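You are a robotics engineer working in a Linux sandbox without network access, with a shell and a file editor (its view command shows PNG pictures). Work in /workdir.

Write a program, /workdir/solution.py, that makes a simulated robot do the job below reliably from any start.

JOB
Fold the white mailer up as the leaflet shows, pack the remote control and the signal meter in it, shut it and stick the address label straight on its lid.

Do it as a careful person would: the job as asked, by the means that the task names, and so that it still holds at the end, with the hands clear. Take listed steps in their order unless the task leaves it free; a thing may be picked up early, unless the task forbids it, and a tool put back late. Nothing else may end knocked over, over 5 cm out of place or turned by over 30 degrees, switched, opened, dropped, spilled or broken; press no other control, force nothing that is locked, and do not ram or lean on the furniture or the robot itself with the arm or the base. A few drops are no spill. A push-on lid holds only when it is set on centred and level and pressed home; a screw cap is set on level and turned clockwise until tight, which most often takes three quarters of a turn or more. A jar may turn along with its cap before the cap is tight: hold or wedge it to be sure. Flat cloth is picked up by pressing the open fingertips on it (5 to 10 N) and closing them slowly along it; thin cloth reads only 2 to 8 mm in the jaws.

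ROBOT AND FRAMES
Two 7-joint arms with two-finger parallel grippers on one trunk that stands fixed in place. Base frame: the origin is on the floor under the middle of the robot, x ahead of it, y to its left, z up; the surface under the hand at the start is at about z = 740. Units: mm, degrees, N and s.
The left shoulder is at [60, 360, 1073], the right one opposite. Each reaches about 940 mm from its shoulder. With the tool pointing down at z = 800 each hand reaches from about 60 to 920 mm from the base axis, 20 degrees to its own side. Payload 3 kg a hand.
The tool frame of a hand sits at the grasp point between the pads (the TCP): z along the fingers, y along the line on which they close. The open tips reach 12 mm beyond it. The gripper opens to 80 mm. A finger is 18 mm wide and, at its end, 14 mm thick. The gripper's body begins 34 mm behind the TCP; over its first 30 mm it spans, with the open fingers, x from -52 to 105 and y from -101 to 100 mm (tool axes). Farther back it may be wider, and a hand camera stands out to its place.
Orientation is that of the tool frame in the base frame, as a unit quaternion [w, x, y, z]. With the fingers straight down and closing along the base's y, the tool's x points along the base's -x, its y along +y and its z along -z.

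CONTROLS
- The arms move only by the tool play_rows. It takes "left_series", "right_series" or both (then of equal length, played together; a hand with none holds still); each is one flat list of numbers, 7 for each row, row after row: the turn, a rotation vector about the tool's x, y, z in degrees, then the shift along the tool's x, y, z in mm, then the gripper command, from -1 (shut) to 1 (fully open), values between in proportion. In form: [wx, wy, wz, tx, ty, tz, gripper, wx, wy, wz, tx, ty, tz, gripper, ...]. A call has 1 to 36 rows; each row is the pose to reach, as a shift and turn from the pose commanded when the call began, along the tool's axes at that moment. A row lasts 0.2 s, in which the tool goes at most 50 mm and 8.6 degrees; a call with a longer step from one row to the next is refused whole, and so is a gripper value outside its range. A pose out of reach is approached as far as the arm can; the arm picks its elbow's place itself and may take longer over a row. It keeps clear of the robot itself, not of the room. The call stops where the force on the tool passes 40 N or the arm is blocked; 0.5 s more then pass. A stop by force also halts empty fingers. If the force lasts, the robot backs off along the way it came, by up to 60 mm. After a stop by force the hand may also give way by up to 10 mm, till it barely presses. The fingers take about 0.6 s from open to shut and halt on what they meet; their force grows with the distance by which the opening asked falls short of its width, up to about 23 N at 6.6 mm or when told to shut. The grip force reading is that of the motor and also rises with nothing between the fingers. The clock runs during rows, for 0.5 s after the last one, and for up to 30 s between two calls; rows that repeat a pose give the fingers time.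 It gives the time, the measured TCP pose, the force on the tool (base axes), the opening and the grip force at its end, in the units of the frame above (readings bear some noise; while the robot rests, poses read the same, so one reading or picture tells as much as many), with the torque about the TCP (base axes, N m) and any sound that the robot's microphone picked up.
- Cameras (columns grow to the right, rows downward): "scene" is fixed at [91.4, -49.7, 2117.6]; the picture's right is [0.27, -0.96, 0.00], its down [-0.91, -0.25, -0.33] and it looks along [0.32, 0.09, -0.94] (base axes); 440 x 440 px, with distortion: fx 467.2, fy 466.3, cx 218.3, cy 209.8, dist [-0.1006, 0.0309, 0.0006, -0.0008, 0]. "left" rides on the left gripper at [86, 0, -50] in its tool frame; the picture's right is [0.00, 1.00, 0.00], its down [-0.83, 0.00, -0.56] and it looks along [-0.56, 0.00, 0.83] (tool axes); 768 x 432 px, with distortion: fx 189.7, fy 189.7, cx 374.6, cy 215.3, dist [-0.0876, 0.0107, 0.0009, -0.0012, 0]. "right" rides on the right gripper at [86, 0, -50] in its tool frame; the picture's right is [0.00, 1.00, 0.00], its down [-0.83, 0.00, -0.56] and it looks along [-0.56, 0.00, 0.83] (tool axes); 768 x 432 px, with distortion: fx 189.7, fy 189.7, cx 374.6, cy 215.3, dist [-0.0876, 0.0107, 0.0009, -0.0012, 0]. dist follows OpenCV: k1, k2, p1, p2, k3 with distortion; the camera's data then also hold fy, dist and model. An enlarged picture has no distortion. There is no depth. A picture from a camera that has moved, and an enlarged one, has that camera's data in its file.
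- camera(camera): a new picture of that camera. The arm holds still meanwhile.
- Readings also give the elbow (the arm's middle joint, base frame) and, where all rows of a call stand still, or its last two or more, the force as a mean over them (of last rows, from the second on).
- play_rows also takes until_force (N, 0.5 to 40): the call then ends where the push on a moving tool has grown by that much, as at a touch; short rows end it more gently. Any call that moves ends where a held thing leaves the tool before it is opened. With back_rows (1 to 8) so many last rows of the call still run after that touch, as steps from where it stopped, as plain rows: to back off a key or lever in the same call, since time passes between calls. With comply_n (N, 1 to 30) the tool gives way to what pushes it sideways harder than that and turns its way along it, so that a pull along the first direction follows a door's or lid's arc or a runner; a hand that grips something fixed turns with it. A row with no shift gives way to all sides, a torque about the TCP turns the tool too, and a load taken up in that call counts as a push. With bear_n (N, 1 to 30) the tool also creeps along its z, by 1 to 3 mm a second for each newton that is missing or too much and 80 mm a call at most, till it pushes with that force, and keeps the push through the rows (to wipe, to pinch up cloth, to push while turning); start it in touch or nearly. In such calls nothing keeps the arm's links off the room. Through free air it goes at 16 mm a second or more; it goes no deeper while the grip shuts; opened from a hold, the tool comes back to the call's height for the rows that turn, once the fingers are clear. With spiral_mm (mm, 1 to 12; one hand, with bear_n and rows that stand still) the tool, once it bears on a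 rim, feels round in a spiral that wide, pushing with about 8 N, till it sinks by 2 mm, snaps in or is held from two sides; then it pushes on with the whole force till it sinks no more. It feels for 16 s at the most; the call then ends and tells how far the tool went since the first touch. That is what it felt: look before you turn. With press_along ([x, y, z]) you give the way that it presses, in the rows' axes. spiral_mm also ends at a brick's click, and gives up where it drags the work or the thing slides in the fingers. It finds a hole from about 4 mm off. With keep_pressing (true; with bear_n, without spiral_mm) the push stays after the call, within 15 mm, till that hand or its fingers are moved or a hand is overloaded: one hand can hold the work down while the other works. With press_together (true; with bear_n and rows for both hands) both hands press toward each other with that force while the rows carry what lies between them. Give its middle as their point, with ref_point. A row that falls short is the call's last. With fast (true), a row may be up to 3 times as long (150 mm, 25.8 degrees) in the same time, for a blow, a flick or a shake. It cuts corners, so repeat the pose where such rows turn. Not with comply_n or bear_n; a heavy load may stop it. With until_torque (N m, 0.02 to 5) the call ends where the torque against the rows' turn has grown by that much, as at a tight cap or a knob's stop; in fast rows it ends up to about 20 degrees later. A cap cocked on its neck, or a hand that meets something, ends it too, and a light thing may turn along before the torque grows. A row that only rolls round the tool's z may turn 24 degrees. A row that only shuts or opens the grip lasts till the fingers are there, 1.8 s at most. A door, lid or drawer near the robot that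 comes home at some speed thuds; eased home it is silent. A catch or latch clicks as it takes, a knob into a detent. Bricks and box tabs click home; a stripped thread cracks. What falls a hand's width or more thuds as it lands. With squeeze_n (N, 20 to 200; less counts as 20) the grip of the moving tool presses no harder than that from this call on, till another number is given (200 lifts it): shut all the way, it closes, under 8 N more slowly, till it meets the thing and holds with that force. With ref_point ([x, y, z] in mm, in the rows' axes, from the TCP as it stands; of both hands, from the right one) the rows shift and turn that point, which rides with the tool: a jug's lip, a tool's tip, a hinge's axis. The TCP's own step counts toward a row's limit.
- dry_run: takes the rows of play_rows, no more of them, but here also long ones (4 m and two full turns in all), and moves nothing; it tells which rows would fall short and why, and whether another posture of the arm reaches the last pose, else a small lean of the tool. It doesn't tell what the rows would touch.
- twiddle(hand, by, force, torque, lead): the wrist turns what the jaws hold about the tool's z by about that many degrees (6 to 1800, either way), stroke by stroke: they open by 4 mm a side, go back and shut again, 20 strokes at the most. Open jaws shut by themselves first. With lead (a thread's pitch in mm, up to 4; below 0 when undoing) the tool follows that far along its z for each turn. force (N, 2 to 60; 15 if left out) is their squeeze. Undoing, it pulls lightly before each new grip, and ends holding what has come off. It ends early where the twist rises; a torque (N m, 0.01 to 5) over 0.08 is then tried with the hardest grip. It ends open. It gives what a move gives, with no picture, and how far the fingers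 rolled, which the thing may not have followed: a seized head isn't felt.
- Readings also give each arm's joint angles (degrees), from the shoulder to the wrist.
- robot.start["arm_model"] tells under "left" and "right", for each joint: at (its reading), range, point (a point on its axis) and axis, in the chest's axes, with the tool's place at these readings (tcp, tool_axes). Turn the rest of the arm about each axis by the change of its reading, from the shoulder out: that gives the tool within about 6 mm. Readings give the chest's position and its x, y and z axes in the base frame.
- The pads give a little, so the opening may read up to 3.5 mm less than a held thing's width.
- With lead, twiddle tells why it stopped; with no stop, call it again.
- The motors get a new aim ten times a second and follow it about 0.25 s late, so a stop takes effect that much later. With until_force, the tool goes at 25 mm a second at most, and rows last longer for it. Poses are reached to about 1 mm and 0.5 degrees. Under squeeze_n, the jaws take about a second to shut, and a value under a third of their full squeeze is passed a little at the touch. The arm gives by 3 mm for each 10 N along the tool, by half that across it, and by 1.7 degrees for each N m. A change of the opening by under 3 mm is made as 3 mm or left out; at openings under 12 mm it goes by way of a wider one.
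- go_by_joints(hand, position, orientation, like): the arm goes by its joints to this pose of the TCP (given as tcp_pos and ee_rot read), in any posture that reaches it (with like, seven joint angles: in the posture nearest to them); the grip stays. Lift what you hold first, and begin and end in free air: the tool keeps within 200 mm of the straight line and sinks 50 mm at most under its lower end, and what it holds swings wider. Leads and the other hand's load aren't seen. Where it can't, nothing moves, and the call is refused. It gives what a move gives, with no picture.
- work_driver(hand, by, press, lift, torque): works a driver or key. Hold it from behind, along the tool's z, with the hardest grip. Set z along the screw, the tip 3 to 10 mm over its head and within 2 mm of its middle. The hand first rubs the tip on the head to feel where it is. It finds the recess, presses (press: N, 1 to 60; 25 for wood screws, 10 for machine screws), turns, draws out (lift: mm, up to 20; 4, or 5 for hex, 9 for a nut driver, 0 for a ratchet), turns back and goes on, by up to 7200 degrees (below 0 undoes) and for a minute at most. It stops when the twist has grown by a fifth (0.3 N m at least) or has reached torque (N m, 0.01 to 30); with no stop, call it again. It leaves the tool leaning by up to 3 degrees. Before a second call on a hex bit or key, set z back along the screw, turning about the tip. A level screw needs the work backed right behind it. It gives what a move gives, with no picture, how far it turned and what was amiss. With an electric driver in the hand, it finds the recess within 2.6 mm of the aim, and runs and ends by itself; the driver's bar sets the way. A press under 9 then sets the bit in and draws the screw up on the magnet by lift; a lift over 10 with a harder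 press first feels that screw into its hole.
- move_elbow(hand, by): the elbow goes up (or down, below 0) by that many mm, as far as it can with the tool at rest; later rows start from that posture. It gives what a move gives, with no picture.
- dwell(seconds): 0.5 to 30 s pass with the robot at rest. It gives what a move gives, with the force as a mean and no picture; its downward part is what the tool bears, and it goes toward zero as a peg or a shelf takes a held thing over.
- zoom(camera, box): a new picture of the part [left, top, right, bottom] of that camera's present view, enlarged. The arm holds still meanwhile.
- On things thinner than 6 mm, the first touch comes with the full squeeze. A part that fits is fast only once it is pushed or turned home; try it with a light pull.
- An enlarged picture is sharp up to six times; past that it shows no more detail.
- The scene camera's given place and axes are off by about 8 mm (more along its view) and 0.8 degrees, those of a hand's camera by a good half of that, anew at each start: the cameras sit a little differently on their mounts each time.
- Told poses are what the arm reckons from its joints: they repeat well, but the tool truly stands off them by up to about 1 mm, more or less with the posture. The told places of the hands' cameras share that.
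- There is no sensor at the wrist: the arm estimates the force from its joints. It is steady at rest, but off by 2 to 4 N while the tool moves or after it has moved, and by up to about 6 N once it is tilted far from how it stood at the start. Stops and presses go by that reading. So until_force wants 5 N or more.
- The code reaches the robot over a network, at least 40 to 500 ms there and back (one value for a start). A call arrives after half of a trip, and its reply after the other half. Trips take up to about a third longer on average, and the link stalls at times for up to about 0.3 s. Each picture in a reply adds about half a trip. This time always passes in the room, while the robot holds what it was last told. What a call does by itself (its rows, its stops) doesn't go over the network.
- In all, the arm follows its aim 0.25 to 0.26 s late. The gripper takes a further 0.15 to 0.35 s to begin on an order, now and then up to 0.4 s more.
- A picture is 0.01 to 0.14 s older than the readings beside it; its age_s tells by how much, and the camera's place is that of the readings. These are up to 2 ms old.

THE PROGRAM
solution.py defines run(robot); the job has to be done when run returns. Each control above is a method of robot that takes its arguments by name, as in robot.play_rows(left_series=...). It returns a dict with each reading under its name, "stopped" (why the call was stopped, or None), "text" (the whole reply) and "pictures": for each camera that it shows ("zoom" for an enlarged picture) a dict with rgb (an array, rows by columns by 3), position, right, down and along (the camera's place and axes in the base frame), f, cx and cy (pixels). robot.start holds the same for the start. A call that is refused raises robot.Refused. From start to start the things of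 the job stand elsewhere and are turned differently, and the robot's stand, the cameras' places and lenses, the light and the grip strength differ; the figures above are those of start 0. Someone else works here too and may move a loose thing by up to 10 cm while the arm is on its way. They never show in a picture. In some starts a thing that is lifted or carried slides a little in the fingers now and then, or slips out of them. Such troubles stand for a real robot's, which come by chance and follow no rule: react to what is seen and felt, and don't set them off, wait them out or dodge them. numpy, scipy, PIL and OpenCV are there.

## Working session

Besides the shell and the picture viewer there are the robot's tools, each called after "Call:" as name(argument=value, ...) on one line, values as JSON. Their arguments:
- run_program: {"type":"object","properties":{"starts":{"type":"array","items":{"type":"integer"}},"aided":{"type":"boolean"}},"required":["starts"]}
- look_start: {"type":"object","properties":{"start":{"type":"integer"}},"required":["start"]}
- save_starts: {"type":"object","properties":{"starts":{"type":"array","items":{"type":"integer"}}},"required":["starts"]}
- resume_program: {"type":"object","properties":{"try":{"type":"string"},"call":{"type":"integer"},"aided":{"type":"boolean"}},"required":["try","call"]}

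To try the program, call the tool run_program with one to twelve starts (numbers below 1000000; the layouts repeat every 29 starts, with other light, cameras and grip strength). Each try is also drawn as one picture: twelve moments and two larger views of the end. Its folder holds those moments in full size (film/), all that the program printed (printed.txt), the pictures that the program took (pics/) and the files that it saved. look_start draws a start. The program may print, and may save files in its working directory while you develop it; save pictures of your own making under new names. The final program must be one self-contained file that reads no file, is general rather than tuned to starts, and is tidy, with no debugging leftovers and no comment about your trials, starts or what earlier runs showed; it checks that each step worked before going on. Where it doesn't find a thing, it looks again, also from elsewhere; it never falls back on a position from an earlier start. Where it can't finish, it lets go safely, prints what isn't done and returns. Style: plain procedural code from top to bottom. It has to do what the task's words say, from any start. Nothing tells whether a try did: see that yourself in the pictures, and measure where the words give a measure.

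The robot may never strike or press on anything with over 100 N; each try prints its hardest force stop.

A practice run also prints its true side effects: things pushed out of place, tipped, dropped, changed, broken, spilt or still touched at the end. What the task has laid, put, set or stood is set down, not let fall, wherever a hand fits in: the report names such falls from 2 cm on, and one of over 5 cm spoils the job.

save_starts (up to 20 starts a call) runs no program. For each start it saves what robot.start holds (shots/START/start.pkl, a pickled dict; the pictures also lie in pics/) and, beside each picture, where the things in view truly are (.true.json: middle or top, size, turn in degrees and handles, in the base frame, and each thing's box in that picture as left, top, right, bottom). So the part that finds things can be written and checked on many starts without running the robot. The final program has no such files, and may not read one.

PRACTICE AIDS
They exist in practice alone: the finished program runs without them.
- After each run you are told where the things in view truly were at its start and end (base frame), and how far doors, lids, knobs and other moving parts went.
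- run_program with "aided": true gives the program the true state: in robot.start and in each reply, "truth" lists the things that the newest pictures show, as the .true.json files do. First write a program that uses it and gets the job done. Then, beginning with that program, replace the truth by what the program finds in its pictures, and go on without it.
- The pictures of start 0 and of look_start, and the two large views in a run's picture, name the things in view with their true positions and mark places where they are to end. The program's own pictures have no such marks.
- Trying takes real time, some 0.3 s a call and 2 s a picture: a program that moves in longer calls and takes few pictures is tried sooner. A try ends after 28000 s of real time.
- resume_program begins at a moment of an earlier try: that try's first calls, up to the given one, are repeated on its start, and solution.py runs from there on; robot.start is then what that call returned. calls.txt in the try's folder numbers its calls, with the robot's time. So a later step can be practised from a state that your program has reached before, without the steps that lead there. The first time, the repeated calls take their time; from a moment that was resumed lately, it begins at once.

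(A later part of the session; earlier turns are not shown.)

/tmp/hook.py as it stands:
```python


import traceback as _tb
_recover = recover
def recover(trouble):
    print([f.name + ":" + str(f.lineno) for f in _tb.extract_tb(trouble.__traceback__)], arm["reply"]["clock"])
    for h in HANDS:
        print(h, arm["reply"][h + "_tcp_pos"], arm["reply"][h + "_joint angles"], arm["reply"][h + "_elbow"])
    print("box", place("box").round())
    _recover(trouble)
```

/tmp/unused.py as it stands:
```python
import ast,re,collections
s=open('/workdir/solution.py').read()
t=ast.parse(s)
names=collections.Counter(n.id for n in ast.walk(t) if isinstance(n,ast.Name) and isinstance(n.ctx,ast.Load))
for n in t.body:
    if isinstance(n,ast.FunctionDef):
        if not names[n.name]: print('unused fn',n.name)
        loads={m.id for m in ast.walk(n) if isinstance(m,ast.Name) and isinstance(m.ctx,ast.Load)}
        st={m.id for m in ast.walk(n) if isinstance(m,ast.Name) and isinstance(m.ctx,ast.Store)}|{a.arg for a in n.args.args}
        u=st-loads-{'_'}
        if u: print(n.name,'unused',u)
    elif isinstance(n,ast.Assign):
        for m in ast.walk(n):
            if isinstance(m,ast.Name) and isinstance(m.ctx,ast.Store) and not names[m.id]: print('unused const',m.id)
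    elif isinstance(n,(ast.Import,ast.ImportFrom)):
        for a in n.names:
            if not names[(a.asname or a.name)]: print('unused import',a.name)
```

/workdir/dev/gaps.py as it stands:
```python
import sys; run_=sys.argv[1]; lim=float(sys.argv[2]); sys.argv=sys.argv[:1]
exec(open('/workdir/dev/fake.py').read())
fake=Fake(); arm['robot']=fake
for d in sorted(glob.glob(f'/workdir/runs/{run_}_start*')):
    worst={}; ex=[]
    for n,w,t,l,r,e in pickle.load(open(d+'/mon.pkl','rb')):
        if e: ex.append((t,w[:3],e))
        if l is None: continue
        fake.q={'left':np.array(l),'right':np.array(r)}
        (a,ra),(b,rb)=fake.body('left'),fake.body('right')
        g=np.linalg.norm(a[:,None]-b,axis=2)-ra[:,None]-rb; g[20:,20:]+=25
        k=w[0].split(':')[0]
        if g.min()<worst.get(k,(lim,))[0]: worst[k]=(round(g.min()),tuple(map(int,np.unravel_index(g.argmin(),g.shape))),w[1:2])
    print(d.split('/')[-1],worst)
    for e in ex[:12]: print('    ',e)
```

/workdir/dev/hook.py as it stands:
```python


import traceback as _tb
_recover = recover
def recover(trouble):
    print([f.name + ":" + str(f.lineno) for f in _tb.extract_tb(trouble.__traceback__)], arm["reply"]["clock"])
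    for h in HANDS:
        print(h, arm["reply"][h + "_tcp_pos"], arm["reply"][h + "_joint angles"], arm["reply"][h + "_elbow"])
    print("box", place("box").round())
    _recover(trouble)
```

Call:
run_program(starts=[22], aided=true)

```text
start 22: the program ran to its end; ended at 1334 s after 666 calls; force stops 0; side effects: none; picture: runs/143_start22/film.png
truly, at the start (base frame, mm): white mailer middle [451.0, -65.0, 741.0], turned -82.0 degrees; remote control middle [557.0, 352.0, 748.0], turned -95.0 degrees; white mailer inside top [455.0, -64.0, 743.0], turned -82.0 degrees; signal meter middle [555.0, 186.0, 748.0], turned -90.0 degrees; address label middle [482.0, -362.0, 815.0], turned -114.0 degrees; label feeder middle [519.0, -379.0, 777.0], turned -114.0 degrees; white mailer right back ear middle [545.0, -168.0, 741.0], turned to 0.0 degrees (shut 90.0, open 0.0); white mailer right inner wall middle [477.0, -253.0, 741.0], turned to 0.0 degrees (shut 90.0, open 0.0); white mailer right lid wing middle [625.0, -148.0, 741.0], turned to 0.0 degrees (shut 90.0, open 0.0); white mailer right wall top middle [472.0, -222.0, 741.0], turned to 0.0 degrees (shut 90.0, open 0.0); white mailer right outer wall middle [468.0, -189.0, 741.0], turned to -0.0 degrees (shut 90.0, open 0.0); white mailer back wall middle [532.0, -54.0, 741.0], turned to -0.0 degrees (shut 90.0, open 0.0); white mailer right front ear middle [388.0, -189.0, 741.0], turned to -0.0 degrees (shut 90.0, open 0.0); white mailer lid middle [610.0, -43.0, 741.0], turned to -0.0 degrees (shut 90.0, open 0.0); white mailer left lid wing middle [596.0, 62.0, 741.0], turned to 0.0 degrees (shut 90.0, open 0.0); leaflet middle [816.0, -57.0, 873.0], turned -95.0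 degrees
truly, at the end (base frame, mm): white mailer middle [451.0, -65.0, 741.0], turned -82.0 degrees; remote control middle [557.0, 352.0, 748.0], turned -95.0 degrees; white mailer inside top [455.0, -64.0, 743.0], turned -82.0 degrees; signal meter middle [555.0, 186.0, 748.0], turned -90.0 degrees; address label middle [482.0, -362.0, 815.0], turned -114.0 degrees; label feeder middle [519.0, -379.0, 777.0], turned -114.0 degrees; white mailer left inner wall middle [426.0, 124.0, 741.0], turned to -0.0 degrees (shut 90.0, open 0.0); white mailer right inner wall middle [477.0, -253.0, 741.0], turned to 0.0 degrees (shut 90.0, open 0.0); white mailer right wall top middle [472.0, -222.0, 741.0], turned to 0.0 degrees (shut 90.0, open 0.0); white mailer right outer wall middle [468.0, -189.0, 741.0], turned to -0.0 degrees (shut 90.0, open 0.0); white mailer left wall top middle [430.0, 92.0, 741.0], turned to -0.0 degrees (shut 90.0, open 0.0); white mailer right back ear middle [545.0, -168.0, 741.0], turned to 0.0 degrees (shut 90.0, open 0.0); white mailer right front ear middle [388.0, -189.0, 741.0], turned to -0.0 degrees (shut 90.0, open 0.0); white mailer left outer wall middle [435.0, 60.0, 741.0], turned to -0.0 degrees (shut 90.0, open 0.0); white mailer right lid wing middle [625.0, -148.0, 741.0], turned to 0.0 degrees (shut 90.0, open 0.0); white mailer left back ear middle [515.0, 60.0, 741.0], turned to 0.0 degrees (shut 90.0, open 0.0)
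truly, parts that move: white mailer right back ear turns from 90 (shut) to 0 (open) degrees: 0 at the start, 0 to 0 on the way, 0 at the end; white mailer right inner wall turns from 90 (shut) to 0 (open) degrees: 0 at the start, 0 to 0 on the way, 0 at the end; white mailer right lid wing turns from 90 (shut) to 0 (open) degrees: 0 at the start, 0 to 0 on the way, 0 at the end; white mailer right wall top turns from 90 (shut) to 0 (open) degrees: 0 at the start, 0 to 0 on the way, 0 at the end; white mailer right outer wall turns from 90 (shut) to 0 (open) degrees: -0 at the start, -0 to -0 on the way, -0 at the end; white mailer back wall turns from 90 (shut) to 0 (open) degrees: -0 at the start, -0 to -0 on the way, -0 at the end; white mailer right front ear turns from 90 (shut) to 0 (open) degrees: -0 at the start, -0 to -0 on the way, -0 at the end; white mailer lid turns from 90 (shut) to 0 (open) degrees: -0 at the start, -0 to -0 on the way, -0 at the end
   0.  39.  -0.] [444. 440.   0.]
69.3 280 360 30 (180, 30, 180) [ 22.   4. -27. 167.  23.  39.   3.] [428. 424.  30.]
118.7 280 360 60 (180, 30, 180) [ 13.   3. -22. 170.  44.  36.   9.] [444. 408.  60.]
165.6 280 360 90 the arm could not carry the meter on
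185.6 280 360 -60 (180, 30, 180) [-14.   3.  23. 170. -44.  36.  -9.] [444. 408. -60.]
227.6 280 360 -30 (180, 30, 180) [-25.   5.  29. 167. -23.  39.  -3.] [428. 424. -30.]
268.8 285 290 0 (180, 30, 180) [ 17.   6.  -3. 164.  12.  40.   3.] [444. 424.   0.]
311.3 285 290 30 (180, 30, 180) [ 29.   5. -19. 166.  34.  38.   8.] [428. 392.  30.]
360.0 285 290 60 (180, 30, 180) [ 33.   3. -25. 170.  58.  34.  12.] [444. 408.  60.]
407.3 285 290 90 (0, 30, 0) [ -2.   4.  28. 169. -55.  36. -10.] [460. 392.  90.]
450.5 285 290 -60 (180, 30, 180) [ -4.   6.  28. 165. -32.  39.  -6.] [444. 408. -60.]
491.9 285 290 -30 (180, 30, 180) [ -0.   6.  19. 163. -12.  41.  -0.] [428. 392. -30.]
533.6 290 450 0 (180, 30, 180) [-27.   7.   9. 162. -15.  41.  -4.] [444. 440.   0.]
575.0 290 450 30 (180, 30, 180) [-13.   7.  -9. 161.   7.  41.   1.] [428. 424.  30.]
625.0 290 450 60 (180, 30, 180) [  0.   7. -27. 163.  30.  41.   5.] [444. 408.  60.]
671.5 290 450 90 (180, 30, 180) [ -1.   5. -28. 167.  52.  37.  11.] [460. 424.  90.]
718.5 290 450 -60 (180, 30, 180) [-34.   4.  22. 169. -62.  34. -13.] [444. 408. -60.]
760.2 290 450 -30 (180, 30, 180) [-33.   6.  19. 165. -37.  39.  -9.] [428. 424. -30.]
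801.7 335 400 0 (180, 30, 180) [ -9.  10.   2. 156.  -6.  44.  -2.] [444. 440.   0.]
842.7 335 400 30 (180, 30, 180) [ -5.  10.  -7. 157.  15.  43.   4.] [428. 424.  30.]
891.7 335 400 60 (180, 30, 180) [  5.   9. -20. 159.  38.  41.  10.] [444. 408.  60.]
937.9 335 400 90 (180, 30, 180) [ 14.   7. -30. 164.  62.  37.  14.] [460. 392.  90.]
983.6 335 400 -60 (180, 30, 180) [-16.   7.  16. 162. -49.  38. -14.] [444. 408. -60.]
1025.2 335 400 -30 (180, 30, 180) [-18.  10.  15. 158. -27.  42.  -7.] [428. 424. -30.]
1065.9 310 230 0 (180, 30, 180) [ 21.  10.   1. 156.  16.  43.   8.] [444. 424.   0.]
1108.6 310 230 30 (180, 30, 180) [ 34.   9. -14. 160.  40.  40.  12.] [428. 392.  30.]
1157.5 310 230 60 (180, 30, 180) [ 44.   7. -24. 164.  67.  35.  16.] [444. 408.  60.]
1206.1 310 230 90 (0, 30, 0) [ 11.   9.  24. 160. -46.  40. -12.] [460. 392.  90.]
1249.9 310 230 -60 (180, 30, 180) [  2.  12.  29. 156. -28.  45.  -3.] [444. 408. -60.]
1291.7 310 230 -30 (180, 30, 180) [ 20.  11.   7. 155.  -4.  44.   1.] [428. 392. -30.]
```

```bash
cd /workdir && python dev/gaps.py 143 15 | cut -c1-220 | head -14; python mk.py final; cp solution.py /tmp/final_144.py; python /tmp/unused.py; awk 'length>120' solution.py; cat dev/hook.py dev/monitor.py >> solution.py
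```

```text
143_start22 {}
     (185.6, ['put_aside:1561', 'carry:1516'], ["left hand out of reach, approached as far as the arm can row 1 (row 1: the arm would meet the robot's body; short by 15.0 mm and 0.0 degrees)"])
     (187.0, ['sight_item:1489', 'bring_hands:771', 'rise:755'], ['left hand out of reach, approached as far as the arm can row 1 (row 1: joint 4 at its end (1 is at the shoulder); short by 36.0 mm and 0.0 degrees)'])
```

```bash
cd /workdir && ls && wc -l solution.py && tail -30 solution.py && diff <(head -n $(wc -l < /tmp/final_144.py) solution.py) /tmp/final_144.py && echo same
```

```text
dev
geo.py
mk.py
mk.sh
pics
runs
shots
solution.py
src
start0
2024 solution.py
    print([f.name + ":" + str(f.lineno) for f in _tb.extract_tb(trouble.__traceback__)], arm["reply"]["clock"])
    for h in HANDS:
        print(h, arm["reply"][h + "_tcp_pos"], arm["reply"][h + "_joint angles"], arm["reply"][h + "_elbow"])
    print("box", place("box").round())
    _recover(trouble)


import traceback as _tb, pickle as _pk
_run, _log = run, []
_USUAL = ("left_", "right_", "chest", "left joints", "right joints", "stopped", "text", "clock", "pictures", "stops so far", "heard", "truth")
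def run(robot):
    class Watch:
        Refused = robot.Refused; start = robot.start
        def __getattr__(s, n):
            def f(**kw):
                where = [x.name + ":" + str(x.lineno) for x in _tb.extract_stack() if x.filename.endswith("solution.py") and x.name not in ("f", "run", "go", "move", "<lambda>", "achieve", "fold_box", "fill_box", "shut_box", "label_box")]
                try:
                    r = getattr(robot, n)(**kw)
                except robot.Refused as e:
                    _log.append((n, where, None, None, None, ["refused " + str(e)[:150]])); raise
                if "left_joint angles" in r:
                    extra = [f"{k} {v}"[:150] for k, v in r.items() if not k.startswith(_USUAL)]
                    _log.append((n, where, r["clock"], r["left_joint angles"], r["right_joint angles"], extra))
                    if any("leant" in e for e in extra): print(r["clock"], where, extra)
                return r
            return f
    try:
        _run(Watch())
    finally:
        _pk.dump(_log, open("mon.pkl", "wb"))
same
```

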